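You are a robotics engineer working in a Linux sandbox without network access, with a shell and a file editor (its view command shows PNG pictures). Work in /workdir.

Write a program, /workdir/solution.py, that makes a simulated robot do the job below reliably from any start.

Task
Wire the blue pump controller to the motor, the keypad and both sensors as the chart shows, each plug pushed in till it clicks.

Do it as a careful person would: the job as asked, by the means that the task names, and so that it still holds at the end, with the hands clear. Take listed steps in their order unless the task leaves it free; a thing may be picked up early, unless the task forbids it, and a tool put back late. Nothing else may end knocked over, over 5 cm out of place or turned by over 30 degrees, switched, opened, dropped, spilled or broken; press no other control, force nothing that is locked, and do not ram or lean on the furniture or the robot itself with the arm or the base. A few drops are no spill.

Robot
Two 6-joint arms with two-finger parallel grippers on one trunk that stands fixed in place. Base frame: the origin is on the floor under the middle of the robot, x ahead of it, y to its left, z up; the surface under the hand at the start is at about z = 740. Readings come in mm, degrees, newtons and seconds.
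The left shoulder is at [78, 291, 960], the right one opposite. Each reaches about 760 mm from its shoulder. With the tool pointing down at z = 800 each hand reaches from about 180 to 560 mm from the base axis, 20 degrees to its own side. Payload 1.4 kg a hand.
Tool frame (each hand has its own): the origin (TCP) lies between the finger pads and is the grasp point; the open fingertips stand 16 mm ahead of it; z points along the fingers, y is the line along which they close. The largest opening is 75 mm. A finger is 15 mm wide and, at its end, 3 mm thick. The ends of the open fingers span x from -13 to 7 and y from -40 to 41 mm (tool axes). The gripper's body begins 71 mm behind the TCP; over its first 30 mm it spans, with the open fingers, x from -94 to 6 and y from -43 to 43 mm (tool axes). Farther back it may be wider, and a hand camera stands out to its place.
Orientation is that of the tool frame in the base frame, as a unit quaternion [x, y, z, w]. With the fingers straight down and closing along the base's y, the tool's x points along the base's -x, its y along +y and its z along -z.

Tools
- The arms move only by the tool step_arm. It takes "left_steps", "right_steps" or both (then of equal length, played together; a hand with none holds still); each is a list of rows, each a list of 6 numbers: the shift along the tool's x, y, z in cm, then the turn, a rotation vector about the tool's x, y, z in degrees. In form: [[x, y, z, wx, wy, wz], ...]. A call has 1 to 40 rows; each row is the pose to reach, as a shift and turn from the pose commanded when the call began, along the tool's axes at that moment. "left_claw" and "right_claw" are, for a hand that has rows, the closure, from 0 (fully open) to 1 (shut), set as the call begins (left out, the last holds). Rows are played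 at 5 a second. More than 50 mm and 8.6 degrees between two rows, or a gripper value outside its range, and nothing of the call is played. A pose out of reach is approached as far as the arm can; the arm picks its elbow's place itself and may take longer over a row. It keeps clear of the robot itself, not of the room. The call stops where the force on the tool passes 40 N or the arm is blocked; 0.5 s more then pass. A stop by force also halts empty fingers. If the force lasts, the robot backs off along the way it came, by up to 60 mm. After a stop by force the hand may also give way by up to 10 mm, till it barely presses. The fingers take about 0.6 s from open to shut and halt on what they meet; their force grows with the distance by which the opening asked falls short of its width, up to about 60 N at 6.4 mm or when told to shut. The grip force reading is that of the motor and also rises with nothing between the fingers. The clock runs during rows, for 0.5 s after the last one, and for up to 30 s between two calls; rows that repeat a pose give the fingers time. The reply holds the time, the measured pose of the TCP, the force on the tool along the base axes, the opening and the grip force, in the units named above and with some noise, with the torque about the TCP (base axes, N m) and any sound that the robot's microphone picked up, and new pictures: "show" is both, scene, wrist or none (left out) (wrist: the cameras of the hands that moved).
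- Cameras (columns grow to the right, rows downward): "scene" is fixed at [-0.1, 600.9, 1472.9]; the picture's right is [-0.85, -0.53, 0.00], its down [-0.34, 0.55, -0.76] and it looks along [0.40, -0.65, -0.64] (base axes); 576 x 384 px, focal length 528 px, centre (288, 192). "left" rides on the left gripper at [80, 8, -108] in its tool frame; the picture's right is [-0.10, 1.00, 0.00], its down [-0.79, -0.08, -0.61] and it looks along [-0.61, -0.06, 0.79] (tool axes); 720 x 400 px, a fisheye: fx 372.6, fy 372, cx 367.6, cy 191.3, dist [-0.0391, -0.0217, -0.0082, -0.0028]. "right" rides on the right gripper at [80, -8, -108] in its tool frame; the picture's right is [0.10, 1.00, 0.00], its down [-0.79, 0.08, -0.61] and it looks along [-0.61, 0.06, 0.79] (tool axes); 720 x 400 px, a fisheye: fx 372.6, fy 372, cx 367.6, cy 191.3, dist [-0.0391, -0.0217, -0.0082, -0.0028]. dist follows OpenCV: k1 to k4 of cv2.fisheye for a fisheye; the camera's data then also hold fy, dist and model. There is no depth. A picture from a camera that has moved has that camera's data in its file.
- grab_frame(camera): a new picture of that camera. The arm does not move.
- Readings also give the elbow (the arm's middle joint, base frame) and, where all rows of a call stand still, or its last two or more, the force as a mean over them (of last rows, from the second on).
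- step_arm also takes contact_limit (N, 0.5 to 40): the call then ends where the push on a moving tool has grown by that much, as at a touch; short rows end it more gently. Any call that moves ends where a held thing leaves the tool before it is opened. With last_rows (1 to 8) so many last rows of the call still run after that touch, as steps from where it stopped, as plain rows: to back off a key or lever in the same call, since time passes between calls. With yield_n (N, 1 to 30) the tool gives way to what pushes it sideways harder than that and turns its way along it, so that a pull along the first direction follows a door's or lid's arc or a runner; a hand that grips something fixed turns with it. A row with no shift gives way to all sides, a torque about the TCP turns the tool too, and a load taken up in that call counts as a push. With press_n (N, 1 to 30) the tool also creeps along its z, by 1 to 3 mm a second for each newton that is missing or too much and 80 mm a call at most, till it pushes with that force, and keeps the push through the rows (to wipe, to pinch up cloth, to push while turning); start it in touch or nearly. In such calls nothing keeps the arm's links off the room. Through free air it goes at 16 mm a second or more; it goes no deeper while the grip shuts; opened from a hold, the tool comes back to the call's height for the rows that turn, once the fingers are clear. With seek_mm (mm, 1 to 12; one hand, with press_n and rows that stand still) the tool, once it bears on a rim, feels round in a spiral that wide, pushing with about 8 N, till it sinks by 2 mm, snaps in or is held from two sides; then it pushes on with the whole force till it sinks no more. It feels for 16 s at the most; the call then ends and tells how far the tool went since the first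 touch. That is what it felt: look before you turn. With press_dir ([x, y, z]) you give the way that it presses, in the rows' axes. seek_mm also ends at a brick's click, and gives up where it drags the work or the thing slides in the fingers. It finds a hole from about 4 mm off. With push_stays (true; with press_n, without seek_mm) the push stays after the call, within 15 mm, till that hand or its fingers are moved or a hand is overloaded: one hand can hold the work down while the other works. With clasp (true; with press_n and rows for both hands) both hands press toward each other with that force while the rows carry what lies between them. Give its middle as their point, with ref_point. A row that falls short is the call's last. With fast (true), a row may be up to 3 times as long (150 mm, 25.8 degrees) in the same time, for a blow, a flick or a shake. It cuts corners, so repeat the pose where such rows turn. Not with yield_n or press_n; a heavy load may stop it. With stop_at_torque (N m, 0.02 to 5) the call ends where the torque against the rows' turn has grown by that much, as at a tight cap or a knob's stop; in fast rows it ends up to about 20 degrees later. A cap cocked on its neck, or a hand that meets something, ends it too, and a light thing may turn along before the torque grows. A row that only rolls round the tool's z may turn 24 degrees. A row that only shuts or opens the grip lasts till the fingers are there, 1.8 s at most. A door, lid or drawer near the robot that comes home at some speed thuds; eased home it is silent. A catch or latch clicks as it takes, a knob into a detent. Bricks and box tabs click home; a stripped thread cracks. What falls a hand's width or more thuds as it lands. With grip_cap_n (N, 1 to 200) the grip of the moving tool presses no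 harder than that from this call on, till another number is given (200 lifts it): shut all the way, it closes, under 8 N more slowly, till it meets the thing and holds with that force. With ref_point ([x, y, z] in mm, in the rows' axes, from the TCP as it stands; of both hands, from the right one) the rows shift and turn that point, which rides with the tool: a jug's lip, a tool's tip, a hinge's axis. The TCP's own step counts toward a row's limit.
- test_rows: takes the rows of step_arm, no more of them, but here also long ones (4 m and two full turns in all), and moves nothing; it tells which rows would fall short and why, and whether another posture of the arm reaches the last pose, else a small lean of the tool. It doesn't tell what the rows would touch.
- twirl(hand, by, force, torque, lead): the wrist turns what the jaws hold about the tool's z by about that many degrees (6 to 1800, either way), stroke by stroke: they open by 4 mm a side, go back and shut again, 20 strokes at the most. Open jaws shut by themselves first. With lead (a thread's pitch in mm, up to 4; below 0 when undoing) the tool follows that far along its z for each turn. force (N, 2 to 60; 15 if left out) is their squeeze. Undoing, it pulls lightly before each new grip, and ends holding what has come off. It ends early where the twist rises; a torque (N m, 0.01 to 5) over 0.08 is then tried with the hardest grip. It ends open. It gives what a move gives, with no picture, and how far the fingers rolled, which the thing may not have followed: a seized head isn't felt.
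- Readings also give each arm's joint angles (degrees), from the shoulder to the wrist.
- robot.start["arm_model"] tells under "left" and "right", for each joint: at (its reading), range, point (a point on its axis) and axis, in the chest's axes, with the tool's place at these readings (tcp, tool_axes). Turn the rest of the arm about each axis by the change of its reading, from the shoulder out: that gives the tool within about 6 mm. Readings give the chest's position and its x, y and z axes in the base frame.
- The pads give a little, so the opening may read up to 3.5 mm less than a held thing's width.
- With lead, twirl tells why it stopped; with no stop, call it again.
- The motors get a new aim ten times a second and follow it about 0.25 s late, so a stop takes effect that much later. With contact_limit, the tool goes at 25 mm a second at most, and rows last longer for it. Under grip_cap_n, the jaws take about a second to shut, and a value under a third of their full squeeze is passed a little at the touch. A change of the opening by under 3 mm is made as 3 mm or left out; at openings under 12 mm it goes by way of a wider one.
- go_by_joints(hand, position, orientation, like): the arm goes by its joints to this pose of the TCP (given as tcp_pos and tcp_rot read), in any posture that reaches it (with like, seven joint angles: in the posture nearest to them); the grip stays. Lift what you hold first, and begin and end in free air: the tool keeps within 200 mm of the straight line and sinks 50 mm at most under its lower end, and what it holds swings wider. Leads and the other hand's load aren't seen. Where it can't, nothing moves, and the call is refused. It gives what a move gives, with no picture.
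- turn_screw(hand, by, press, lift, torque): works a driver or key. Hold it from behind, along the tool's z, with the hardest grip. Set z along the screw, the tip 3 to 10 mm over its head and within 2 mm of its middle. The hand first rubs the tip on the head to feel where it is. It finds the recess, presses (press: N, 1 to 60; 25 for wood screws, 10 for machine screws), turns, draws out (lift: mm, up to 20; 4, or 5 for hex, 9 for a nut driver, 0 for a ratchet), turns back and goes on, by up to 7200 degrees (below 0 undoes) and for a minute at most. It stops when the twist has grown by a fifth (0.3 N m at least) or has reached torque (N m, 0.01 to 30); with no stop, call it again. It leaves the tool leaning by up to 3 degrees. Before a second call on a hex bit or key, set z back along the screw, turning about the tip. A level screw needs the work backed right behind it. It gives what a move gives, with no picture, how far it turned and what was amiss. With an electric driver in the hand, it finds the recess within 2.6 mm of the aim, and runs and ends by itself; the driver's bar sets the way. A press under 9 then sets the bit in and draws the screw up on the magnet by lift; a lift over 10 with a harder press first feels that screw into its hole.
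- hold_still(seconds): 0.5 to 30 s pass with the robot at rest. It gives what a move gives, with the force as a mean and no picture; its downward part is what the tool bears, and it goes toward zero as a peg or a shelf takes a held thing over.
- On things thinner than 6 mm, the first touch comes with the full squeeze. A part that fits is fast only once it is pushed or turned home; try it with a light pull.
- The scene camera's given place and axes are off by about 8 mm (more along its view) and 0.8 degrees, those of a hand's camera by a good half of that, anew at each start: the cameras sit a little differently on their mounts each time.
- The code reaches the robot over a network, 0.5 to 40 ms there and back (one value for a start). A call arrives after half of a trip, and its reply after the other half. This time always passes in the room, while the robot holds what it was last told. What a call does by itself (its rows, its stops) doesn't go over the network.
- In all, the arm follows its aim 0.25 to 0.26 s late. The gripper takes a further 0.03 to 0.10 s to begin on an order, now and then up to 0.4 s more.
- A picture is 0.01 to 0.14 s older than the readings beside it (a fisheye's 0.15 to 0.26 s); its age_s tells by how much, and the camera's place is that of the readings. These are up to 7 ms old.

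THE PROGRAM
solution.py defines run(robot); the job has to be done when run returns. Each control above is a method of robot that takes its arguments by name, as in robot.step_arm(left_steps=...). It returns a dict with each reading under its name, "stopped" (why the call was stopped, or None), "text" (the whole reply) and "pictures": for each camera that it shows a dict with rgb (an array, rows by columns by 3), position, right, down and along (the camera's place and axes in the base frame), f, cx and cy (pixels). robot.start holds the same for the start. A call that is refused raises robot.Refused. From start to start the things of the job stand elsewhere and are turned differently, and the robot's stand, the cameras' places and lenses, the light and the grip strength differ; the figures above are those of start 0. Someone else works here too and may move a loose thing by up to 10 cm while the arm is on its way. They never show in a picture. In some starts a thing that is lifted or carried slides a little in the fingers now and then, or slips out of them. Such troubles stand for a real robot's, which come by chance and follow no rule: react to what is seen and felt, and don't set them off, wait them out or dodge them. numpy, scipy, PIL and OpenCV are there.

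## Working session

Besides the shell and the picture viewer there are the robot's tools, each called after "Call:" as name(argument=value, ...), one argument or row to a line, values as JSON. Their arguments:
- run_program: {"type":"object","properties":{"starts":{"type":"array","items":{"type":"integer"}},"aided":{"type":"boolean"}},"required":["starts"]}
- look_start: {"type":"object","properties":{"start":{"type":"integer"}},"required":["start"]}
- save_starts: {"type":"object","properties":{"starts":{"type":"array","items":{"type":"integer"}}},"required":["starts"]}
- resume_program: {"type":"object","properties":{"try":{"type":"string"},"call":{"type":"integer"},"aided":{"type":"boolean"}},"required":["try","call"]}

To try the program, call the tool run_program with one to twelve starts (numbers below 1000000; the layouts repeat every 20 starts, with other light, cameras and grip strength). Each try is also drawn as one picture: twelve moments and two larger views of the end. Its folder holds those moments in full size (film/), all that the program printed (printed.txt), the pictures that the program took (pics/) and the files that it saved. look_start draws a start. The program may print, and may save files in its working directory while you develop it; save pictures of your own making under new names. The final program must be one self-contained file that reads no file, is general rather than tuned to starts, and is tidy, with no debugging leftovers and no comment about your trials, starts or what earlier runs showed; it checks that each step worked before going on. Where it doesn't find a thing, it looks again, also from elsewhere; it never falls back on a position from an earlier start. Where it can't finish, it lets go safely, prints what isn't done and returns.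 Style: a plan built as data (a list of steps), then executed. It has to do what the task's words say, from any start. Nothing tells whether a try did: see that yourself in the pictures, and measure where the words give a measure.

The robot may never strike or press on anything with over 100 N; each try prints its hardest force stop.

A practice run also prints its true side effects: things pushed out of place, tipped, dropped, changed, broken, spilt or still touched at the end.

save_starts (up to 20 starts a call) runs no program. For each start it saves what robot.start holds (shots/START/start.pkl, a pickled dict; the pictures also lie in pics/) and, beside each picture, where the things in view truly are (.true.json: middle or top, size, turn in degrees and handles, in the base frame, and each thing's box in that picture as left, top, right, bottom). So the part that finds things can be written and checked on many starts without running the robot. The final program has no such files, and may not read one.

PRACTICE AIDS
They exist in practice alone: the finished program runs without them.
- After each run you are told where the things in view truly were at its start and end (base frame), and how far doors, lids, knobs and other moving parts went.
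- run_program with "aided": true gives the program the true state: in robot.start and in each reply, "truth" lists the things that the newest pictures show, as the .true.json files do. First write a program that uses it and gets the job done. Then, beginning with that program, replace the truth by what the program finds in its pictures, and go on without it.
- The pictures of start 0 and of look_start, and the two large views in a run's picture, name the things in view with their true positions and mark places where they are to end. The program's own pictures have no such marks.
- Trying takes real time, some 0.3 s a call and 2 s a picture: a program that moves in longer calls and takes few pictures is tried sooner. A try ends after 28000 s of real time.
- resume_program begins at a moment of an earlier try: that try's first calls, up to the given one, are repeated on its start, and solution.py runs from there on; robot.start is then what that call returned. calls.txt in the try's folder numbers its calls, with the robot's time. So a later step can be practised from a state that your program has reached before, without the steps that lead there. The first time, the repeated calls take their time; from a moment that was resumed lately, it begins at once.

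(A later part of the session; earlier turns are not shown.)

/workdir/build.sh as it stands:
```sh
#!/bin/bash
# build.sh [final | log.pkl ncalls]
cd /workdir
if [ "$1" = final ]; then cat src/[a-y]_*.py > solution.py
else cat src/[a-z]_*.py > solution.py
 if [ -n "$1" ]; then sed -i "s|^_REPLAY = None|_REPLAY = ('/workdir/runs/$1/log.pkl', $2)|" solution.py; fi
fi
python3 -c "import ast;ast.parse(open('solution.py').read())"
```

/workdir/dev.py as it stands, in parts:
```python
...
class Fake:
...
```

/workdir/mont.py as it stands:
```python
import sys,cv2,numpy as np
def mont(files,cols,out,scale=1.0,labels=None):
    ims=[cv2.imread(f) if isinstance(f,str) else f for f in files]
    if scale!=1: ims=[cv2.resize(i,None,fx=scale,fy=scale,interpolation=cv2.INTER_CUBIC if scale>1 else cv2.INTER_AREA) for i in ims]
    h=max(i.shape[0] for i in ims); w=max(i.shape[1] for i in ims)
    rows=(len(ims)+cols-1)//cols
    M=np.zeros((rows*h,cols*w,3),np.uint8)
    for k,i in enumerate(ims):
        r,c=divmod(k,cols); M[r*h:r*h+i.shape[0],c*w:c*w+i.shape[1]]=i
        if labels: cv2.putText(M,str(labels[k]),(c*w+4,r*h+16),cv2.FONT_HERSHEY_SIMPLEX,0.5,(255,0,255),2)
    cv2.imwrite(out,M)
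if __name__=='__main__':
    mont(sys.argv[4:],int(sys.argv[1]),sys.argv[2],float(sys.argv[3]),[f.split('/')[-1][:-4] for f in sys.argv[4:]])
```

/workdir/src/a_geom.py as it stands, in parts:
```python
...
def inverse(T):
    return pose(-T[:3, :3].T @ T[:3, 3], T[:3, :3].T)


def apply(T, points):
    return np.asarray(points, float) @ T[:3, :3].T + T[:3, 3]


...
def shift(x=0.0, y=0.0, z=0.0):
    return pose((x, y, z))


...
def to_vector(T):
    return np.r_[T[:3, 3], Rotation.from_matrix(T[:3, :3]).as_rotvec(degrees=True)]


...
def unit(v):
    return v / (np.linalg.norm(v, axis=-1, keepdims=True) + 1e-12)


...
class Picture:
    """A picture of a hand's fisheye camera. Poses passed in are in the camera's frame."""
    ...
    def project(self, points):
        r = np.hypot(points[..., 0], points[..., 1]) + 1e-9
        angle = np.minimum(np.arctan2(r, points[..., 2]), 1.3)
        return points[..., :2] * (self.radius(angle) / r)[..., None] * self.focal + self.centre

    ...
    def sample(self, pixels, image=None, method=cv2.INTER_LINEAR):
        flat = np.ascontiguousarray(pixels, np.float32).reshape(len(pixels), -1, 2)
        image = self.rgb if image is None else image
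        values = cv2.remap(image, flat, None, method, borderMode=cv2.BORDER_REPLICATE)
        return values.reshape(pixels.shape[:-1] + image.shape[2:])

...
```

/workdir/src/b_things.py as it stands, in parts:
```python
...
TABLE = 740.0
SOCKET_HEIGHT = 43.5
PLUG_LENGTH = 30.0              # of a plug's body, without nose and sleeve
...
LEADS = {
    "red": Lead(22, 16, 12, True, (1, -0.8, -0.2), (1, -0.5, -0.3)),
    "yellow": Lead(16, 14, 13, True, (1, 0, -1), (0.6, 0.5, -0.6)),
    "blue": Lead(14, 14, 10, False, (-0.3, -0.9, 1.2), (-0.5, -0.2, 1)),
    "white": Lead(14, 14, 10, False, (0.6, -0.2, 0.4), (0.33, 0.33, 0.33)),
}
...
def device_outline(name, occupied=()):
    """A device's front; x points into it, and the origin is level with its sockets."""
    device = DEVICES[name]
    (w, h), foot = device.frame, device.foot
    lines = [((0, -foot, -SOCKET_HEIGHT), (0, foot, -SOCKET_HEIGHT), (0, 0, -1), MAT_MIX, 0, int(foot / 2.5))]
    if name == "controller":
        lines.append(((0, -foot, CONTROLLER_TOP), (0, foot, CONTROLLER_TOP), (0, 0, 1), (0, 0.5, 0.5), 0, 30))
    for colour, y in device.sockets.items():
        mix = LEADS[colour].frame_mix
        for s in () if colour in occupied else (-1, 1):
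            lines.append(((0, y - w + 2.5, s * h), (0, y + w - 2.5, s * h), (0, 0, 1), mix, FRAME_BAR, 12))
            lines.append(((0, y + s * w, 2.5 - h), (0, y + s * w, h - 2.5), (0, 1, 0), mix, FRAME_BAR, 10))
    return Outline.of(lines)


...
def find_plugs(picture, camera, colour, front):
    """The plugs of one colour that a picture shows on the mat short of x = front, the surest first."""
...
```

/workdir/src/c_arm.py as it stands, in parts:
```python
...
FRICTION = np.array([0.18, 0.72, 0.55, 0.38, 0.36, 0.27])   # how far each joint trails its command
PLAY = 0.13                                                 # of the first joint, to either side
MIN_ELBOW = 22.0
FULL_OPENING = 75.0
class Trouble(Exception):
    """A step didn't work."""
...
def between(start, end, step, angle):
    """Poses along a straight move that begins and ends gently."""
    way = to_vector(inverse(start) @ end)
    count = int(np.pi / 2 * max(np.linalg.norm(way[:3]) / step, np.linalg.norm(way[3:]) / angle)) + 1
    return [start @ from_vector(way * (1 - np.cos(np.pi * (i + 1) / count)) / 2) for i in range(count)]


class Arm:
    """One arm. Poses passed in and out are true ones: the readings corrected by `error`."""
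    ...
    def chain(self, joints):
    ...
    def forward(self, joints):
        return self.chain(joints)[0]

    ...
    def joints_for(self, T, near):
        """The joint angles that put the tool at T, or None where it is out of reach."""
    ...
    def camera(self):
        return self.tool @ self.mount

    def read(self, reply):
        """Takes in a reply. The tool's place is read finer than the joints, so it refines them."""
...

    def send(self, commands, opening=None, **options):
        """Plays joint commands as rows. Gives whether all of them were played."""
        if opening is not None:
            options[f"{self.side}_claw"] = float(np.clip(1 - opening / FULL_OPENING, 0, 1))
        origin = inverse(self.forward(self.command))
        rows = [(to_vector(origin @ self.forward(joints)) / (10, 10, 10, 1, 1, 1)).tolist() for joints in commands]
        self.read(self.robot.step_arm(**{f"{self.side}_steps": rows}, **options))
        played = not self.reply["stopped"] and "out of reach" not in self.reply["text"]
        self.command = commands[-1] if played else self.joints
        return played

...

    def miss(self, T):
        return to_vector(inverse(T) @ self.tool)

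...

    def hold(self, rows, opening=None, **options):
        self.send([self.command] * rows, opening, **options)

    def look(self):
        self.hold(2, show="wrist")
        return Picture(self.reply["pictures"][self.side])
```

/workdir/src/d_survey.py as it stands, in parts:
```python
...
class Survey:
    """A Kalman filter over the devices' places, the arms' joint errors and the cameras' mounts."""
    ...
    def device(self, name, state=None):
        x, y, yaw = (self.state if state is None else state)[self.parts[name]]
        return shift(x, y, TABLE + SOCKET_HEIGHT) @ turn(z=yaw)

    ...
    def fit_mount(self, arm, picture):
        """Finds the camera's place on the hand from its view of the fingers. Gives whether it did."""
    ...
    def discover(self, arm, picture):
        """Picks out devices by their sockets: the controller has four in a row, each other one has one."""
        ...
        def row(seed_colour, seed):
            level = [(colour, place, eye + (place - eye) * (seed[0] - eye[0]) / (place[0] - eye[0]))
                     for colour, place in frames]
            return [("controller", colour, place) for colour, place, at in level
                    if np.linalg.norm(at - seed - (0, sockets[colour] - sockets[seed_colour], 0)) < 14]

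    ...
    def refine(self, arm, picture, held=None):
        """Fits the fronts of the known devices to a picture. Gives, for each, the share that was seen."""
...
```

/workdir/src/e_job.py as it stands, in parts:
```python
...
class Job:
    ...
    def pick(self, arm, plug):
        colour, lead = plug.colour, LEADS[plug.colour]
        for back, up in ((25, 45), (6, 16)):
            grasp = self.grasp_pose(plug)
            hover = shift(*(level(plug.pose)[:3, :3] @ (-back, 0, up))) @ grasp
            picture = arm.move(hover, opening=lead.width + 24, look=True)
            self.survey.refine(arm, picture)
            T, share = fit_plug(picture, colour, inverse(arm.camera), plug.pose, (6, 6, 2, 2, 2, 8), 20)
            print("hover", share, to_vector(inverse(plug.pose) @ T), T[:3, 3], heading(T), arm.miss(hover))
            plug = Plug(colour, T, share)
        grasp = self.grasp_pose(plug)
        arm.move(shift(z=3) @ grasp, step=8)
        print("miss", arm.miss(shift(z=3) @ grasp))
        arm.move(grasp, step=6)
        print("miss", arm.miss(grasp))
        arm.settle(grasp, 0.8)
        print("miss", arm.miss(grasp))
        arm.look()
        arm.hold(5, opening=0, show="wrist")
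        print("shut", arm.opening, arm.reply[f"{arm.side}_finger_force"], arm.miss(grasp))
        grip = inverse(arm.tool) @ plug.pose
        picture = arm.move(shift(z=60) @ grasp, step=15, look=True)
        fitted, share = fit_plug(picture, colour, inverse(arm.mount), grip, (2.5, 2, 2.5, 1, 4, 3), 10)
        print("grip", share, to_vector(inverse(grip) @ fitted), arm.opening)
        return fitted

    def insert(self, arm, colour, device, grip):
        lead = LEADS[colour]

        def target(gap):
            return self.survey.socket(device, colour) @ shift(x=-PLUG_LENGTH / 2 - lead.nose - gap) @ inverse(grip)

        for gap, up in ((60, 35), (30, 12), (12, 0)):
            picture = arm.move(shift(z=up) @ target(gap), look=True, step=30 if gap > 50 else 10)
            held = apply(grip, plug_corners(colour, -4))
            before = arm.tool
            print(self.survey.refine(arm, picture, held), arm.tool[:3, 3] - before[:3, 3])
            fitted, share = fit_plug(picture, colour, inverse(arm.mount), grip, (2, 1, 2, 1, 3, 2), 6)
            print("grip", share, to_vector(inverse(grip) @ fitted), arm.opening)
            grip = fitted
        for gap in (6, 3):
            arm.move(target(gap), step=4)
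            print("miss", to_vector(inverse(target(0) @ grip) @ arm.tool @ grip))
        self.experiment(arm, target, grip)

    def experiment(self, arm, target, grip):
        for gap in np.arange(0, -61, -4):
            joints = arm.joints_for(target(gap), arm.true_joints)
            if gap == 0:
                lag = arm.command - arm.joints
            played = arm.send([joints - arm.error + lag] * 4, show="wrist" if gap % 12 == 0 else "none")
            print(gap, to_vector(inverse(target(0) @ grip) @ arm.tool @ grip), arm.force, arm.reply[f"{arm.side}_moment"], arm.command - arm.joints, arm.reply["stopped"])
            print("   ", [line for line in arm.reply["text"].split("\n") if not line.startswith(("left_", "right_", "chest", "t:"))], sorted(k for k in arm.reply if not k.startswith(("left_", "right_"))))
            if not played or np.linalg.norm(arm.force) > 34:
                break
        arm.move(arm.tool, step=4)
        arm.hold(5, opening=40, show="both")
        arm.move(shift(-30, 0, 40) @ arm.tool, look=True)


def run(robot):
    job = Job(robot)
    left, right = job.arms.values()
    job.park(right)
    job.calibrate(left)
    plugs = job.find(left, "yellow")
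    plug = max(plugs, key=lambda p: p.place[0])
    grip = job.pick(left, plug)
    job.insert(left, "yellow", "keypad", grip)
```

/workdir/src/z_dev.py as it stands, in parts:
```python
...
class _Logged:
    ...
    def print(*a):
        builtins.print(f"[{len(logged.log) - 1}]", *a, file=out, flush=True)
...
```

```bash
cd /workdir && python3 - <<'E'
s=open('src/c_arm.py').read()
s=s.replace('''PLAY = 0.13 ''','''STIFFNESS = np.array([80, 80, 80, 10, 10, 10])              # N m for a radian
MAX_LAG = FRICTION + (0.5, 0.7, 0.7, 1.5, 1.5, 1.0)         # bounds the push of a move that meets something
PLAY = 0.13 ''')
a=s.index('    def send('); b=s.index('    def miss(')
s=s[:a]+'''    def send(self, commands, opening=None, look=False, **options):
        """Plays joint commands as rows. With look it gives a picture from the last."""
        if opening is not None:
            options[f"{self.side}_claw"] = float(np.clip(1 - opening / FULL_OPENING, 0, 1))
        path = [self.command]
        for joints in commands + commands[-1:] * 2 * look:
            way = to_vector(inverse(self.forward(path[-1])) @ self.forward(joints))
            count = int(max(np.linalg.norm(way[:3]) / 45, np.linalg.norm(way[3:]) / 7.5)) + 1
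            path += list(np.linspace(path[-1], joints, count + 1)[1:])
        for first in range(1, len(path), 40):
            part, origin = path[first:first + 40], inverse(self.forward(self.command))
            options[f"{self.side}_steps"] = [(to_vector(origin @ self.forward(joints)) / (10, 10, 10, 1, 1, 1)).tolist()
                                             for joints in part]
            self.read(self.robot.step_arm(show="wrist" if look and first + 40 >= len(path) else "none", **options))
            self.command = part[-1]
            if self.reply["stopped"] or "out of reach" in self.reply["text"]:
                self.command = self.joints
                raise Trouble(f"the {self.side} arm stopped short: {self.reply['stopped'] or 'out of reach'}")
        return Picture(self.reply["pictures"][self.side]) if look else None

    def commands_along(self, poses):
        """Joint commands that lead through the poses, each ahead by what friction holds back."""
        commands, joints, play = [], self.true_joints, self.play
        lag = np.clip(self.command - self.joints, -MAX_LAG, MAX_LAG)
        for T in poses:
            previous, joints = joints, self.joints_for(T, joints)
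            if joints is None:
                raise Trouble(f"the {self.side} arm doesn't reach {T[:3, 3].round()}")
            change = joints - previous
            lag = np.clip(lag + 8 * change, np.minimum(lag, -FRICTION), np.maximum(lag, FRICTION))
            play = float(np.clip(play - 8 * change[0], -PLAY, PLAY))
            commands.append(joints - self.error - (play, 0, 0, 0, 0, 0) + lag)
        return commands

    def move(self, *waypoints, opening=None, step=30, look=False):
        """Goes through the waypoints in straight lines, by at most `step` a row."""
        poses = [self.tool]
        for T in waypoints:
            poses += between(poses[-1], T, step, step / 6)
        return self.send(self.commands_along(poses[1:]), opening, look)

    def windup(self, joints, point, force):
        """By how much the soft joints' commands must lead for a point of the tool to push with a force."""
        T, points, axes = self.chain(joints)
        torques = np.cross(axes, apply(T, point) - points) @ force / 1000
        return np.degrees(torques / STIFFNESS)

'''+s[b:]
a=s.index('    def hold(')
s=s[:a]+'''    def hold(self, rows=1, opening=None, look=False):
        return self.send([self.command] * rows, opening, look)
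'''
open('src/c_arm.py','w').write(s)

s=open('src/e_job.py').read()
s=s.replace("        arm.look()\n        arm.hold(5, opening=0, show=\"wrist\")","        arm.hold(look=True)\n        arm.hold(4, opening=0, look=True)")
a=s.index('    def experiment'); b=s.index('def run(')
s=s[:a]+'''    def experiment(self, arm, target, grip, colour):
        tip = apply(grip, (PLUG_LENGTH / 2 + LEADS[colour].nose, 0, 0))
        way = (target(0) @ grip)[:3, 0]

        def report(label):
            print(label, to_vector(inverse(target(0) @ grip) @ arm.tool @ grip), arm.force, arm.reply[f"{arm.side}_moment"], arm.command - arm.joints, arm.opening)
            print("   ", [line for line in arm.reply["text"].split("\\n") if not line.startswith(("left_", "right_", "chest", "t:"))], sorted(k for k in arm.reply if not k.startswith(("left_", "right_"))))

        for gap in (0, -3, -6):
            arm.move(target(gap), step=3)
            report(gap)
        base, last = arm.command, 0
        for force in (1, 2, 4, 7, 10, 14, 18, 22, 26, 30):
            depth = (inverse(target(0) @ grip) @ arm.tool @ grip)[0, 3]
            base = arm.joints_for(target(-depth - 1), arm.true_joints) - arm.error
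            arm.send([base + arm.windup(arm.true_joints, tip, way * f) for f in np.linspace(last, force, 4)[1:]] + [base + arm.windup(arm.true_joints, tip, way * force)] * 2, look=force in (2, 10, 30))
            last = force
            report(f"F{force}")
        for force in (0, -2, -4, 0):
            arm.send([base + arm.windup(arm.true_joints, tip, way * f) for f in np.linspace(last, force, 8)[1:]], look=True)
            last = force
            report(f"F{force}")
        arm.hold(4, opening=LEADS[colour].width + 16, look=True)
        report("open")
        arm.move(shift(-20, 0, 50) @ arm.tool, look=True)


'''+s[b:]
s=s.replace("self.experiment(arm, target, grip)","self.experiment(arm, target, grip, colour)")
open('src/e_job.py','w').write(s)
E
./build.sh; python3 - <<'E'
import json
for i in range(20):
    T=json.load(open(f'/workdir/shots/{i}/pics/000_scene.true.json'))['things']
    print(i,*[f"{t['name'][0]}({t['centre'][0]:.0f},{t['centre'][1]:.0f},{(t['yaw']+270)%360-180:.0f})" for t in T if 'plug' in t['name']])
E
```

```text
0 r(323,103,-93) r(367,101,-93) y(422,184,-80) y(465,192,-80) b(421,66,81) b(465,59,80) w(421,-78,96) w(465,-74,95)
1 r(309,200,-57) r(346,224,-57) y(436,94,-119) y(474,72,-119) b(398,-50,83) b(442,-56,83) w(293,45,92) w(337,47,92)
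2 r(333,185,-107) r(375,172,-107) y(428,135,-98) y(471,129,-98) b(439,32,88) b(483,31,88) w(311,87,102) w(354,97,102)
3 r(240,-69,-73) r(282,-56,-73) y(406,165,-120) y(445,143,-120) b(417,-4,94) b(461,0,94) w(252,-144,66) w(292,-162,66)
4 r(257,105,-114) r(297,89,-111) y(338,4,-83) y(381,9,-84) b(388,-172,112) b(428,-156,112) w(276,-104,111) w(317,-89,111)
5 r(310,112,-91) r(351,119,-91) y(423,94,-65) y(463,111,-63) b(409,-76,80) b(452,-83,80) w(311,3,79) w(355,-6,79)
6 r(278,230,-115) r(317,212,-115) y(356,52,-116) y(395,33,-116) b(399,-124,123) b(436,-100,123) w(259,-111,88) w(303,-113,87)
7 r(381,-102,-52) r(415,-75,-52) y(360,80,-72) y(402,94,-72) b(404,-258,93) b(448,-256,93) w(369,-177,82) w(413,-183,82)
8 r(298,-18,-116) r(335,-34,-111) y(412,-51,-69) y(454,-34,-71) b(376,-152,56) b(413,-175,59) w(260,-152,110) w(293,-138,113)
9 r(299,156,-76) r(342,167,-76) y(421,146,-97) y(465,141,-97) b(397,45,71) b(438,30,71) w(300,21,52) w(334,-7,52)
10 r(239,43,-87) r(283,45,-87) y(387,50,-96) y(431,46,-96) b(380,-115,89) b(424,-116,89) w(258,-90,79) w(301,-98,79)
11 r(297,81,-73) r(339,94,-73) y(415,-19,-113) y(456,-36,-113) b(417,-114,78) b(460,-123,78) w(316,-85,80) w(360,-93,80)
12 r(277,251,-75) r(319,263,-75) y(401,55,-97) y(445,50,-97) b(392,-106,76) b(434,-118,75) w(284,-15,98) w(328,-8,98)
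13 r(266,26,-108) r(308,12,-108) y(391,-76,-71) y(432,-61,-71) b(413,-265,89) b(457,-266,89) w(296,-139,77) w(339,-150,77)
14 r(292,168,-65) r(332,187,-65) y(418,161,-111) y(459,146,-111) b(442,47,85) b(486,43,85) w(291,94,72) w(333,81,72)
15 r(252,105,-94) r(296,102,-94) y(376,88,-82) y(420,94,-82) b(360,15,84) b(404,10,84) w(320,-57,70) w(362,-70,68)
16 r(284,147,-85) r(328,152,-85) y(386,42,-62) y(425,63,-62) b(366,-48,80) b(406,-72,82) w(263,-71,109) w(304,-56,105)
17 r(290,-1,-92) r(334,-3,-92) y(440,46,-110) y(482,31,-110) b(383,-71,88) b(427,-73,88) w(274,-186,89) w(318,-186,89)
18 r(285,58,-96) r(329,54,-96) y(402,198,-88) y(446,199,-88) b(409,80,85) b(453,76,85) w(326,-126,90) w(371,-126,90)
19 r(316,-87,-66) r(357,-70,-66) y(404,-49,-91) y(448,-50,-91) b(376,-284,88) b(420,-285,88) w(327,-202,87) w(371,-205,87)
```

Call:
run_program(
  starts=[0],
  aided=true,
)

```text
start 0: the program ran to its end; ended at 79 s after 30 calls; force stops 0; side effects: tr keypad lead b is still touched; picture: runs/007_start0/film.png
truly, at the start (base frame, mm): red lead middle [351.0, 233.0, 742.0]; red plug middle [323.0, 103.0, 748.0], turned 177.0 degrees; red plug middle [367.0, 101.0, 748.0], turned 177.0 degrees; yellow lead middle [426.0, 293.0, 743.0]; yellow plug middle [422.0, 184.0, 747.0], turned -170.0 degrees; yellow plug middle [465.0, 192.0, 747.0], turned -170.0 degrees; blue lead middle [426.0, -41.0, 743.0]; blue plug middle [421.0, 66.0, 747.0], turned -9.0 degrees; blue plug middle [465.0, 59.0, 747.0], turned -10.0 degrees; white lead middle [455.0, -206.0, 743.0]; white plug middle [421.0, -78.0, 747.0], turned 6.0 degrees; white plug middle [465.0, -74.0, 747.0], turned 5.0 degrees
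truly, at the end (base frame, mm): red lead middle [349.0, 233.0, 742.0]; red plug middle [323.0, 103.0, 748.0], turned 177.0 degrees; red plug middle [367.0, 101.0, 748.0], turned 177.0 degrees; yellow lead middle [415.0, 284.0, 755.0]; yellow plug middle [421.0, 179.0, 747.0], turned -158.0 degrees; yellow plug middle [520.0, 240.0, 786.0], turned -89.0 degrees; blue lead middle [426.0, -41.0, 743.0]; blue plug middle [421.0, 66.0, 747.0], turned -9.0 degrees; blue plug middle [465.0, 59.0, 747.0], turned -10.0 degrees; white lead middle [455.0, -206.0, 743.0]; white plug middle [421.0, -78.0, 747.0], turned 6.0 degrees; white plug middle [465.0, -74.0, 747.0], turned 5.0 degrees; wiring chart middle [802.0, 62.0, 873.0], turned -78.0 degrees
```

```bash
cd /workdir/runs/$(ls /workdir/runs | tail -1) && pwd && cat out.txt | cut -c1-330; ls pics | grep png | tr '\n' ' '
```

```text
/workdir/runs/007_start0
[2] {'controller': 1.0, 'keypad': 1.0, 'motor': 1.0, 'pressure sensor': 1.0}
[3] {'controller': 1.0, 'keypad': 1.0, 'motor': 1.0, 'pressure sensor': 0.6078431372549019}
[4] {'controller': 0.8760330578512396, 'keypad': 1.0, 'motor': 1.0}
[5] {'controller': 0.9585062240663901, 'keypad': 1.0}
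[6] {'controller': 1.0, 'keypad': 1.0, 'motor': 0.8076923076923077, 'pressure sensor': 1.0}
[7] {'controller': 1.0, 'motor': 0.6046511627906976, 'pressure sensor': 1.0}
[8] [(array([425.92, 186.59, 749.1 ]), -82.44422448605746, 2.4179338721469756), (array([468.8 , 193.68, 748.7 ]), -83.18012076197371, 2.396426245747578)]
[9] hover 0.9166666666666666 [ 1.43  0.58 -3.34 -3.99  1.87  2.21] [469.73 192.11 745.51] -80.94659502692065 [-0.54 -0.78 -0.92  0.3   0.03  0.02]
[10] hover 0.9242424242424242 [-0.29  0.37  0.31  0.75  0.98  0.23] [470.05 192.47 745.79] -80.7344802220872 [ 1.03 -1.98  1.93  0.31  0.12 -0.07]
[11] miss [ 2.04 -2.65  1.73  0.47  0.04  0.04]
[12] miss [-0.85  0.1   0.3   0.02 -0.03 -0.11]
[13] miss [-0.23  0.48  0.12 -0.01  0.08  0.33]
[15] shut 15.1 60.0 [ 0.82 -0.34  0.73 -0.01  0.09  0.3 ]
[16] grip 0.8125 [ 1.78 -0.85 -0.47  0.69 -1.54 -0.46] 15.1
[17] {'controller': 0.9586776859504132, 'motor': 1.0, 'pressure sensor': 0.6078431372549019} [ 0.04 -1.14  0.37]
[17] grip 0.796875 [-0.38  0.12  0.02  0.5   0.88 -0.18] 14.9
[18] {'controller': 0.9586776859504132, 'motor': 1.0} [-0.24  0.25 -0.01]
[18] grip 0.8125 [ 0.23 -0.01 -0.09  0.03 -0.34  0.03] 14.9
[19] {'controller': 0.9586776859504132, 'motor': 1.0} [-0.18 -0.02 -0.4 ]
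[19] grip 0.78125 [ 0.14  0.    0.    0.25 -0.44  0.05] 14.9
[20] miss [-6.15 -0.27 -0.66 -0.23 -0.03 -0.1 ]
[21] miss [-3.43  0.88 -0.28  0.19  0.17  0.25]
[22] 0 [-0.56 -0.17 -0.39 -0.08  0.22 -0.17] [-1.2 -0.1  0.4] [-0.01, -0.01, -0.01] [-0.14  0.67 -0.53  0.16 -0.15 -0.15] 14.9
[22]     ["left joints allow a turn about the tool's z of: [120.0, -110.0]"] ['chest axes', 'chest position', "left joints allow a turn about the tool's z of", 'pictures', 'stopped', 't', 'text', 'truth']
[23] -3 [ 1.17  1.39 -0.93  0.23  0.23  0.19] [-2.1  0.5 -0.7] [-0.02, -0.01, -0.01] [-0.14  0.81 -0.84  0.33  0.11  0.25] 14.9
[23]     ["left joints allow a turn about the tool's z of: [120.0, -110.0]"] ['chest axes', 'chest position', "left joints allow a turn about the tool's z of", 'pictures', 'stopped', 't', 'text', 'truth']
[24] -6 [ 3.89  0.23  0.29  0.18  0.63 -0.22] [-2.2  0.2  0.3] [-0.02, -0.04, -0.04] [-0.22  0.89 -0.6  -0.58 -0.33 -0.05] 14.9
[24]     ["left joints allow a turn about the tool's z of: [120.0, -110.0]"] ['chest axes', 'chest position', "left joints allow a turn about the tool's z of", 'pictures', 'stopped', 't', 'text', 'truth']
[25] F1 [ 4.45  0.03  0.56  0.07  0.32 -0.14] [-1.15  0.07  1.11] [0.02, -0.03, -0.02] [ 0.03 -0.13  0.05 -2.    0.19  0.14] 14.9
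[25]     ["left joints allow a turn about the tool's z of: [120.0, -110.0]"] ['chest axes', 'chest position', "left joints allow a turn about the tool's z of", 'pictures', 'stopped', 't', 'text', 'truth']
[26] F2 [ 5.16  0.18  0.63  0.07  0.09 -0.  ] [-1.47  0.09  0.61] [0.03, 0.0, 0.03] [-0.01 -0.16 -0.49 -2.98  0.21  0.04] 14.9
[26]     ["left joints allow a turn about the tool's z of: [120.0, -110.0]"] ['chest axes', 'chest position', "left joints allow a turn about the tool's z of", 'pictures', 'stopped', 't', 'text', 'truth']
[27] F4 [ 6.04  0.6   1.    0.16 -0.07  0.18] [-4.32  0.15 -0.69] [-0.03, 0.08, -0.02] [-0.23 -0.31 -1.18 -5.51  0.26 -0.07] 14.9
[27]     ["left joints allow a turn about the tool's z of: [120.0, -110.0]"] ['chest axes', 'chest position', "left joints allow a turn about the tool's z of", 'pictures', 'stopped', 't', 'text', 'truth']
[28] F7 [ 7.33  0.12  1.35  0.03 -0.31  0.14] [-4.98 -0.02 -2.68] [0.0, 0.18, 0.04] [-0.2  -0.59 -2.21 -9.22  0.72 -0.07] 14.9
[28]     ["left joints allow a turn about the tool's z of: [120.0, -110.0]"] ['chest axes', 'chest position', "left joints allow a turn about the tool's z of", 'pictures', 'stopped', 't', 'text', 'truth']
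[29] F10 [12.06  0.18  1.47  0.1  -1.19  0.25] [-9.6   0.44 -2.32] [0.0, 0.15, 0.02] [ -0.38  -1.13  -3.16 -12.11   0.87  -0.08] 14.9
[29]     ["left joints allow a turn about the tool's z of: [120.0, -110.0]"] ['chest axes', 'chest position', "left joints allow a turn about the tool's z of", 'pictures', 'stopped', 't', 'text', 'truth']
[30] Traceback (most recent call last):
  File "solution.py", line 935, in run
    _run(logged)
    ~~~~^^^^^^^^
  File "solution.py", line 899, in run
    job.insert(left, "yellow", "keypad", grip)
    ~~~~~~~~~~^^^^^^^^^^^^^^^^^^^^^^^^^^^^^^^^
  File "solution.py", line 862, in insert
    self.experiment(arm, target, grip, colour)
    ~~~~~~~~~~~~~~~^^^^^^^^^^^^^^^^^^^^^^^^^^^
  File "solution.py", line 879, in experiment
    arm.send([base + arm.windup(arm.true_joints, tip, way * f) for f in np.linspace(last, force, 4)[1:]] + [base + arm.windup(arm.true_joints, tip, way * force)] * 2, look=force in (2, 10, 30))
    ~~~~~~~~^^^^^^^^^^^^^^^^^^^^^^^^^^^^^^^^^^^^^^^^^^^^^^^^^^^^^^^^^^^^^^^^^^^^^^^^^^^^^^^^^^^^^^^^^^^^^^^^^^^^^^^^^^^^^^^^^^^^^^^^^^^^^^^^^^^^^^^^^^^^^^^^^^^^^^^^^^^^^^^^^^^^^^^^^^^^^^^^^^^^^
  File "solution.py", line 561, in send
    raise Trouble(f"the {self.side} arm stopped short: {self.reply['stopped'] or 'out of reach'}")
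<run_path>.Trouble: the left arm stopped short: stopped in row 5 (left hand): the arm was blocked; the commanded pose is now the measured one

000_left.png 000_right.png 000_scene.png 002_left.png 004_left.png 005_left.png 007_left.png 009_left.png 011_left.png 012_left.png 014_left.png 016_left.png 020_left.png 022_left.png 023_left.png 024_left.png 026_left.png 027_left.png 036_left.png 040_left.png 
```

```bash
cd /workdir && python3 - <<'E'
import pickle
from mont import mont
L=pickle.load(open('runs/007_start0/log.pkl','rb'))
print(L[-1][2]['text']); print(L[-2][2]['text'])
print([t for t in L[-2][2]['truth'] if 'yellow' in t['name']])
mont(['runs/007_start0/pics/%s_left.png'%k for k in('020','023','024','026','027','040')],2,'tmp/a.png')
E
```

```text
t: 79.3
left_tcp_pos: [512.8, 241.7, 792.4]
left_tcp_rot: [0.019, 0.965, -0.002, 0.261]
left_force: [0.8, -0.2, -2.1]
left_mean force: [-15.48, 0.91, -0.82]
left_moment: [0.07, 0.09, -0.02]
left_opening: 14.9
left_finger_force: 60.6
left_joint angles: [8.0, 35.5, 0.0, 105.5, 9.0, 93.2, 4.9]
left_elbow: [231.9, 275.9, 1175.0]
right_tcp_pos: [288.4, -380.5, 956.2]
right_tcp_rot: [0.003, 0.997, 0.001, 0.082]
right_force: [0.1, 0.8, -0.9]
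right_mean force: [-0.1, 0.21, 0.1]
right_moment: [0.01, -0.03, 0.02]
right_opening: 75.1
right_finger_force: 0.0
right_joint angles: [-18.4, -5.4, 0.0, 114.2, 62.3, 86.9, -17.8]
right_elbow: [54.9, -298.1, 1222.9]
left joints allow a turn about the tool's z of: [120.0, -110.0]
chest position: [-0.0, -0.0, 960.1]
chest axes: [[1.0, -0.0001, -0.0001], [0.0001, 1.0, 0.0], [0.0001, 0.0, 1.0]]
stops so far: 1
stopped in row 5 (left hand): the arm was blocked; the commanded pose is now the measured one
t: 77.3
left_tcp_pos: [515.3, 242.0, 793.1]
left_tcp_rot: [0.017, 0.962, -0.002, 0.272]
left_force: [-9.5, 1.5, -1.8]
left_mean force: [-9.6, 0.44, -2.32]
left_moment: [0.0, 0.15, 0.02]
left_opening: 14.9
left_finger_force: 60.5
left_joint angles: [8.0, 35.2, 0.0, 106.5, 6.9, 93.3, 5.0]
left_elbow: [229.9, 276.0, 1175.9]
right_tcp_pos: [288.4, -380.5, 956.1]
right_tcp_rot: [0.003, 0.997, 0.002, 0.082]
right_force: [0.0, 0.4, -0.3]
right_mean force: [0.07, -0.04, 0.03]
right_moment: [-0.02, 0.03, 0.0]
right_opening: 75.1
right_finger_force: 0.0
right_joint angles: [-18.4, -5.4, 0.0, 114.2, 62.3, 86.8, -17.8]
right_elbow: [54.9, -298.1, 1222.9]
left joints allow a turn about the tool's z of: [120.0, -110.0]
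chest position: [-0.2, -0.0, 960.1]
chest axes: [[1.0, 0.0, 0.0001], [0.0, 1.0, 0.0], [-0.0001, 0.0, 1.0]]
[{'name': 'yellow lead', 'centre': [415.0, 284.0, 754.0], 'corners': [[494.0, 239.0, 786.0], [408.0, 349.0, 748.0], [378.0, 334.0, 742.0], [412.0, 202.0, 747.0]], 'top_z': 786.0}, {'name': 'yellow plug', 'centre': [421.0, 179.0, 747.0], 'size': [16.0, 14.0, 55.0], 'yaw': -158.0, 'tilt': 90, 'foot_top_z': [740.0, 754.0]}, {'name': 'yellow plug', 'centre': [520.0, 240.0, 786.0], 'size': [16.0, 14.0, 55.0], 'yaw': -89.0, 'tilt': 89, 'foot_top_z': [778.0, 793.0]}]
```

View /workdir/tmp/a.png

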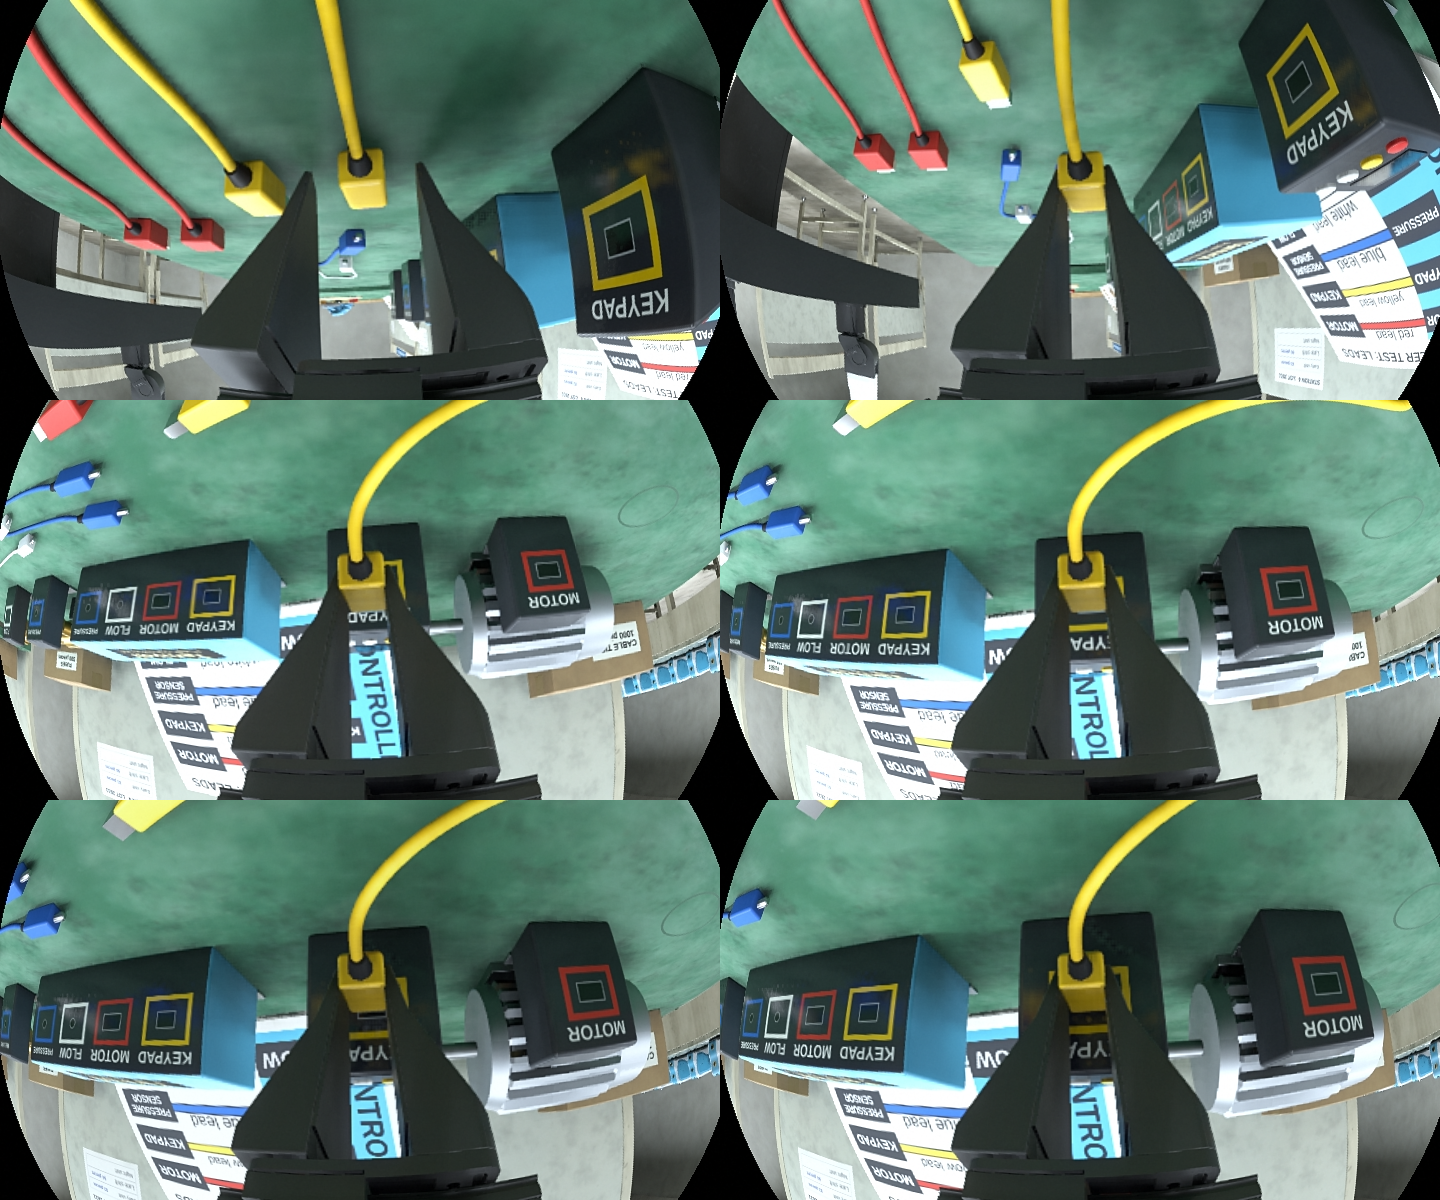

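```bash
cd /workdir && cat > src/y_exp.py <<'E'


def experiment(self, arm, target, grip, colour):
    tip = apply(grip, (PLUG_LENGTH / 2 + LEADS[colour].nose, 0, 0))
    way = (target(0) @ grip)[:3, 0]

    def report(label):
        r = arm.reply
        print(label, r["t"], to_vector(inverse(target(0) @ grip) @ arm.tool @ grip), arm.force, r[f"{arm.side}_moment"], arm.command - arm.joints, arm.opening,
              [(t["centre"], t["yaw"], t["tilt"]) for t in r.get("truth", []) if t["name"] == colour + " plug" and t["centre"][2] > 770],
              [line for line in r["text"].split("\n") if not line.startswith(("left_", "right_", "chest", "t:", "left joints", "right joints"))])

    for gap in (0, -3, -6):
        arm.move(target(gap), step=3)
        report(gap)
    for force in (6, 10, 15, 20, 25, 30):
        arm.read(self.robot.step_arm(left_steps=[[0] * 6] * 20, press_n=force, press_dir=grip[:3, 0].tolist(), show="wrist"))
        report(f"P{force}")
    arm.read(self.robot.step_arm(left_steps=[[0] * 6] * 4, show="wrist"))
    report("after")


Job.experiment = experiment
E
./build.sh 007_start0 24
```

```text
(no output)
```

Call:
resume_program(
  try="007_start0",
  call=24,
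  aided=true,
)

```text
start 0: the program ran to its end; ended at 108 s after 7 calls; force stops 0; side effects: tr keypad lead b is still touched; picture: runs/008_start0/film.png
truly, at the start (base frame, mm): red lead middle [351.0, 233.0, 742.0]; red plug middle [323.0, 103.0, 748.0], turned 177.0 degrees; red plug middle [367.0, 101.0, 748.0], turned 177.0 degrees; yellow lead middle [426.0, 293.0, 743.0]; yellow plug middle [422.0, 184.0, 747.0], turned -170.0 degrees; yellow plug middle [465.0, 192.0, 747.0], turned -170.0 degrees; blue lead middle [426.0, -41.0, 743.0]; blue plug middle [421.0, 66.0, 747.0], turned -9.0 degrees; blue plug middle [465.0, 59.0, 747.0], turned -10.0 degrees; white lead middle [455.0, -206.0, 743.0]; white plug middle [421.0, -78.0, 747.0], turned 6.0 degrees; white plug middle [465.0, -74.0, 747.0], turned 5.0 degrees
truly, at the end (base frame, mm): red lead middle [349.0, 233.0, 742.0]; red plug middle [323.0, 103.0, 748.0], turned 177.0 degrees; red plug middle [367.0, 101.0, 748.0], turned 177.0 degrees; yellow lead middle [396.0, 254.0, 766.0]; yellow plug middle [431.0, 147.0, 747.0], turned -143.0 degrees; yellow plug middle [513.0, 240.0, 791.0], turned -91.0 degrees; blue lead middle [426.0, -41.0, 743.0]; blue plug middle [421.0, 66.0, 747.0], turned -9.0 degrees; blue plug middle [465.0, 59.0, 747.0], turned -10.0 degrees; white lead middle [455.0, -206.0, 743.0]; white plug middle [421.0, -78.0, 747.0], turned 6.0 degrees; white plug middle [465.0, -74.0, 747.0], turned 5.0 degrees; wiring chart middle [802.0, 62.0, 873.0], turned -78.0 degrees
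```

```bash
cd /workdir/runs/$(ls /workdir/runs | tail -1) && pwd && tail -n +21 out.txt | cut -c1-530; ls pics | grep png | tr '\n' ' '
```

```text
/workdir/runs/008_start0
[20] miss [-6.15 -0.27 -0.66 -0.23 -0.03 -0.1 ]
[21] miss [-3.43  0.88 -0.28  0.19  0.17  0.25]
[22] 0 66.6 [-0.56 -0.17 -0.39 -0.08  0.22 -0.17] [-1.2 -0.1  0.4] [-0.01, -0.01, -0.01] [-0.14  0.67 -0.53  0.16 -0.15 -0.15] 14.9 [([510.0, 240.0, 785.0], -90.0, 88)] []
[23] -3 67.6 [ 1.17  1.39 -0.93  0.23  0.23  0.19] [-2.1  0.5 -0.7] [-0.02, -0.01, -0.01] [-0.14  0.81 -0.84  0.33  0.11  0.25] 14.9 [([512.0, 241.0, 785.0], -89.0, 88)] []
[24] -6 68.7 [ 3.89  0.23  0.29  0.18  0.63 -0.22] [-2.2  0.2  0.3] [-0.02, -0.04, -0.04] [-0.22  0.89 -0.6  -0.58 -0.33 -0.05] 14.9 [([515.0, 240.0, 786.0], -90.0, 88)] []
[25] P6 85.6 [ 6.79 -0.26  1.39  0.38  3.3  -0.26] [-6.41  0.42  4.71] [0.04, -0.18, 0.03] [-0.13 -0.91  4.06 -6.11 -0.13 -0.05] 14.9 [([517.0, 240.0, 787.0], -90.0, 85)] []
[26] P10 90.1 [ 9.19  0.31  2.13  0.71  5.82 -0.46] [-10.31   0.85   8.48] [-0.14, -0.31, 0.06] [  0.03  -2.8    8.54 -11.23   0.06   0.26] 14.9 [([519.0, 240.0, 788.0], -90.0, 82)] []
[27] P15 94.7 [10.03  0.42  2.33  0.88 10.19 -0.56] [-14.73   1.59  12.38] [-0.24, -0.52, 0.13] [  0.24  -5.99  15.57 -19.41   0.55   0.36] 14.9 [([519.0, 240.0, 789.0], -90.0, 81)] []
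[28] P20 99.2 [10.63  0.58  1.96  1.23 16.53 -0.61] [-18.58   1.88  15.69] [-0.24, -0.51, 0.1] [  0.46 -11.52  26.61 -31.26   1.08   0.45] 14.9 [([519.0, 240.0, 789.0], -90.0, 81)] []
[29] P25 103.8 [10.28  0.46  2.95  1.51 21.43 -0.99] [-24.82   3.05  17.96] [-0.24, -1.08, 0.04] [  0.59 -16.34  36.08 -40.78   1.57   0.85] 14.9 [([518.0, 240.0, 790.0], -91.0, 79)] []
[30] P30 106.3 [-14.85   2.75   9.02   2.62  32.97  -1.46] [-25.98   2.5   19.24] [-0.04, 0.06, -0.04] [  0.55 -23.64  50.29 -59.27   1.98   1.35] 14.9 [([498.0, 242.0, 794.0], -91.0, 68)] ['stops so far: 1', 'stopped in row 11 (left hand): the arm was blocked (hand on something outside); the commanded pose is now the measured one']
[31] after 107.7 [ 0.98  0.72  6.55  2.21 29.42 -1.51] [-1.04 -0.21  1.01] [0.0, -0.07, -0.01] [  0.56 -23.64  50.28 -55.68   1.98   1.35] 14.9 [([513.0, 240.0, 791.0], -91.0, 71)] ['stops so far: 1']
035_left.png 037_left.png 038_left.png 040_left.png 041_left.png 043_left.png 044_left.png 
```

```bash
cd /workdir && sed -i 's/^SOCKET_HEIGHT = 43.5/SOCKET_HEIGHT = 45.0/; s/(0, -foot, -SOCKET_HEIGHT), (0, foot, -SOCKET_HEIGHT)/(0, -foot, -FOOT), (0, foot, -FOOT)/; s/^CONTROLLER_TOP = 31.6 .*/CONTROLLER_TOP = 31.6           # above the sockets\nFOOT = 43.5                     # how far below the sockets the rounded lower edges are seen/' src/b_things.py && cat > t16.py <<'E'
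exec(open('dev.py').read())
best={}
for st in (0,1,4,13):
    L=pickle.load(open(f'runs/004_start{st}/log.pkl','rb'))
    arms={h:Arm(Fake(L[0]),h) for h in('left','right')}; S=Survey(list(arms.values()))
    for h,a in arms.items(): S.fit_mount(a,Picture(L[0]['pictures'][h]))
    n={'left':0,'right':0}
    for i,r in enumerate(L[1:],1):
        h=r['cmd'][0]; a=arms[h]; a.read(r)
        if not r['pictures']: continue
        p=Picture(r['pictures'][h]); n[h]+=1
        if n[h]<=2: S.discover(a,p)
        S.refine(a,p)
        if 3<n[h]<14:
          for c in LEADS:
            for pl in find_plugs(p,a.camera,c,S.device('controller')[0,3]):
                e=apply(inverse(pl.pose),a.camera[:3,3]); 
                if not pl.on_edge: best.setdefault(c,[]).append((abs(e[0])*1.5+np.linalg.norm(e),e,p,inverse(a.camera)@pl.pose))
ims=[]
for c in best:
    for _,e,p,T in sorted(best[c],key=lambda b:b[0])[:3]:
        x,v=np.meshgrid(np.arange(-35,35,.15),np.arange(-17,17,.15)); n=unit(np.cross([1,0,0],e)); P=x[...,None]*[1,0,0]+v[...,None]*n
        im=p.sample(p.project(apply(T,P)),method=cv2.INTER_CUBIC).clip(0,255)[...,::-1].astype(np.uint8).copy()
        for k in range(-35,35,5): im[::3,int((k+35)/.15)]=(255,0,255)
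        ims.append(im); print(c,e)
mont(ims,3,'tmp/a.png')
E
python3 t16.py
```

```text
yellow [  -0.85 -155.01   81.41]
yellow [  27.13 -110.02  113.76]
yellow [ -36.34 -102.6   106.4 ]
blue [  6.45 114.36 127.52]
blue [-30.15  89.6  102.74]
blue [-28.18 108.72 113.36]
white [ 35.94 150.62  87.76]
white [ 61.34 109.48 132.76]
white [ 43.19 187.37  89.23]
red [114.61 -61.6  138.09]
```

View /workdir/tmp/a.png

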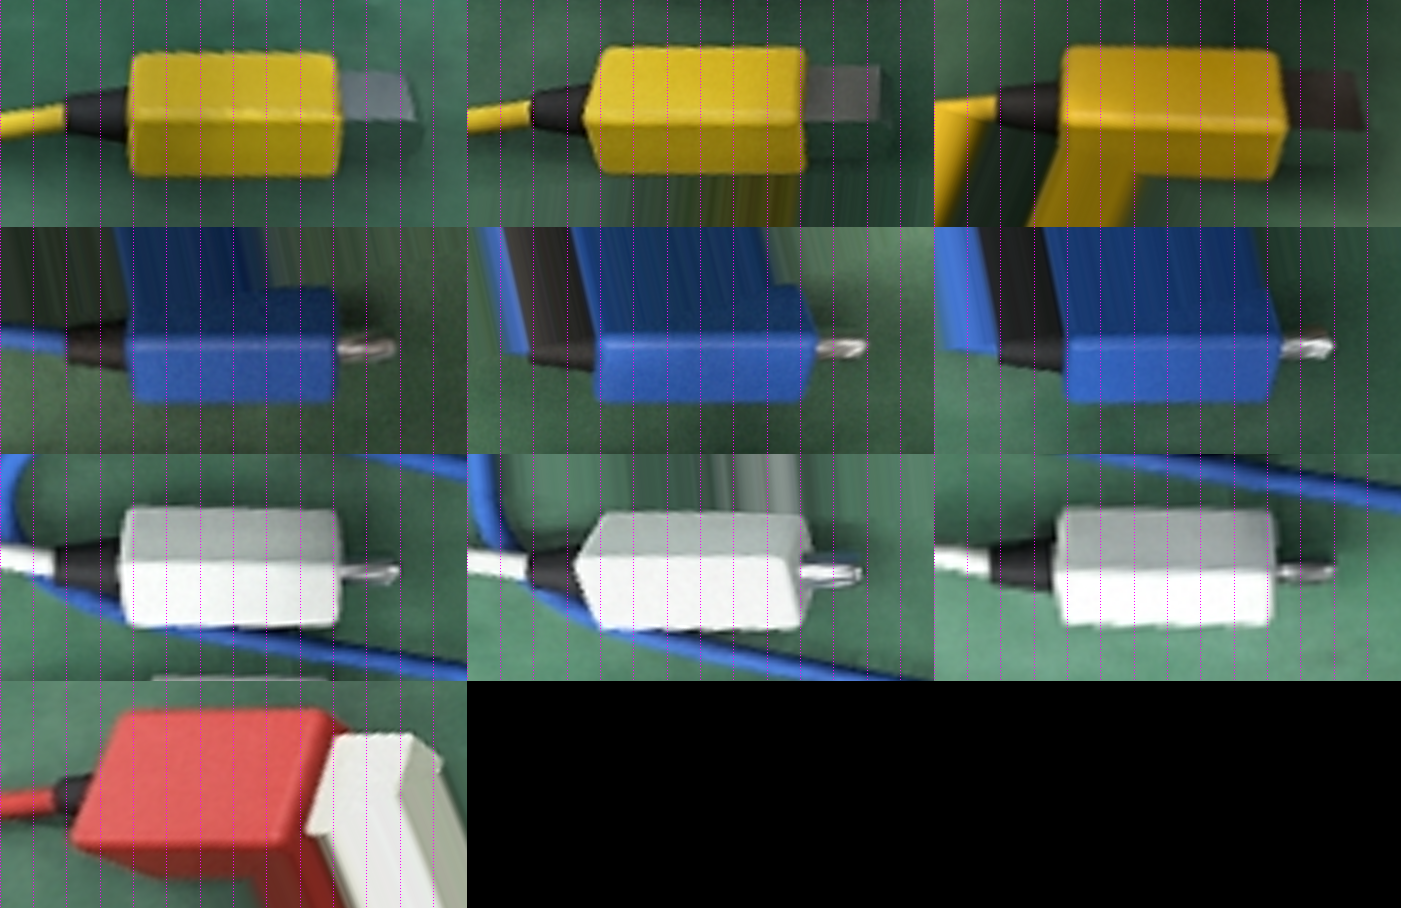

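```bash
cd /workdir && sed -i 's/^SOCKET_HEIGHT = 45.0/SOCKET_HEIGHT = 43.5/' src/b_things.py && python3 - <<'E'
s=open('/workdir/src/y_exp.py').read()
a=s.index('    for force in (6, 10'); b=s.index('Job.experiment')
s=s[:a]+'''    base = arm.joints_for(target(-10), arm.true_joints) - arm.error

    def go(forces, label, **k):
        try:
            arm.send([base + arm.windup(arm.true_joints, tip, way * f) for f in forces], **k)
        except Trouble as e:
            print(e)
        report(label)
        print(arm.reply["text"].split("chest axes")[1].split("\\n")[1:])

    go([4, 8, 12, 16, 20, 20, 16, 10, 5, 0, 0], "quick20", look=True)
    go([5, 10, 15, 20, 25, 30, 30, 25, 20, 15, 10, 5, 0, 0], "quick30", look=True)
    go([5, 10, 15, 18, 18, 18, 18, 18], "press18", press_n=18, press_dir=grip[:3, 0].tolist(), look=True)
    arm.read(self.robot.step_arm(left_steps=[[0] * 6] * 4, show="wrist"))
    report("after")


'''+s[b:]
open('/workdir/src/y_exp.py','w').write(s)
E
./build.sh 007_start0 24
```

```text
(no output)
```

Call:
resume_program(
  try="007_start0",
  call=24,
  aided=true,
)

```text
start 0: the program ran to its end; ended at 90 s after 4 calls; force stops 0; side effects: tr keypad lead b is still touched; picture: runs/009_start0/film.png
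truly, at the start (base frame, mm): red lead middle [351.0, 233.0, 742.0]; red plug middle [323.0, 103.0, 748.0], turned 177.0 degrees; red plug middle [367.0, 101.0, 748.0], turned 177.0 degrees; yellow lead middle [426.0, 293.0, 743.0]; yellow plug middle [422.0, 184.0, 747.0], turned -170.0 degrees; yellow plug middle [465.0, 192.0, 747.0], turned -170.0 degrees; blue lead middle [426.0, -41.0, 743.0]; blue plug middle [421.0, 66.0, 747.0], turned -9.0 degrees; blue plug middle [465.0, 59.0, 747.0], turned -10.0 degrees; white lead middle [455.0, -206.0, 743.0]; white plug middle [421.0, -78.0, 747.0], turned 6.0 degrees; white plug middle [465.0, -74.0, 747.0], turned 5.0 degrees
truly, at the end (base frame, mm): red lead middle [349.0, 233.0, 742.0]; red plug middle [323.0, 103.0, 748.0], turned 177.0 degrees; red plug middle [367.0, 101.0, 748.0], turned 177.0 degrees; yellow lead middle [416.0, 283.0, 756.0]; yellow plug middle [422.0, 177.0, 747.0], turned -159.0 degrees; yellow plug middle [521.0, 240.0, 787.0], turned -90.0 degrees; blue lead middle [426.0, -41.0, 743.0]; blue plug middle [421.0, 66.0, 747.0], turned -9.0 degrees; blue plug middle [465.0, 59.0, 747.0], turned -10.0 degrees; white lead middle [455.0, -206.0, 743.0]; white plug middle [421.0, -78.0, 747.0], turned 6.0 degrees; white plug middle [465.0, -74.0, 747.0], turned 5.0 degrees; wiring chart middle [802.0, 62.0, 873.0], turned -78.0 degrees
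```

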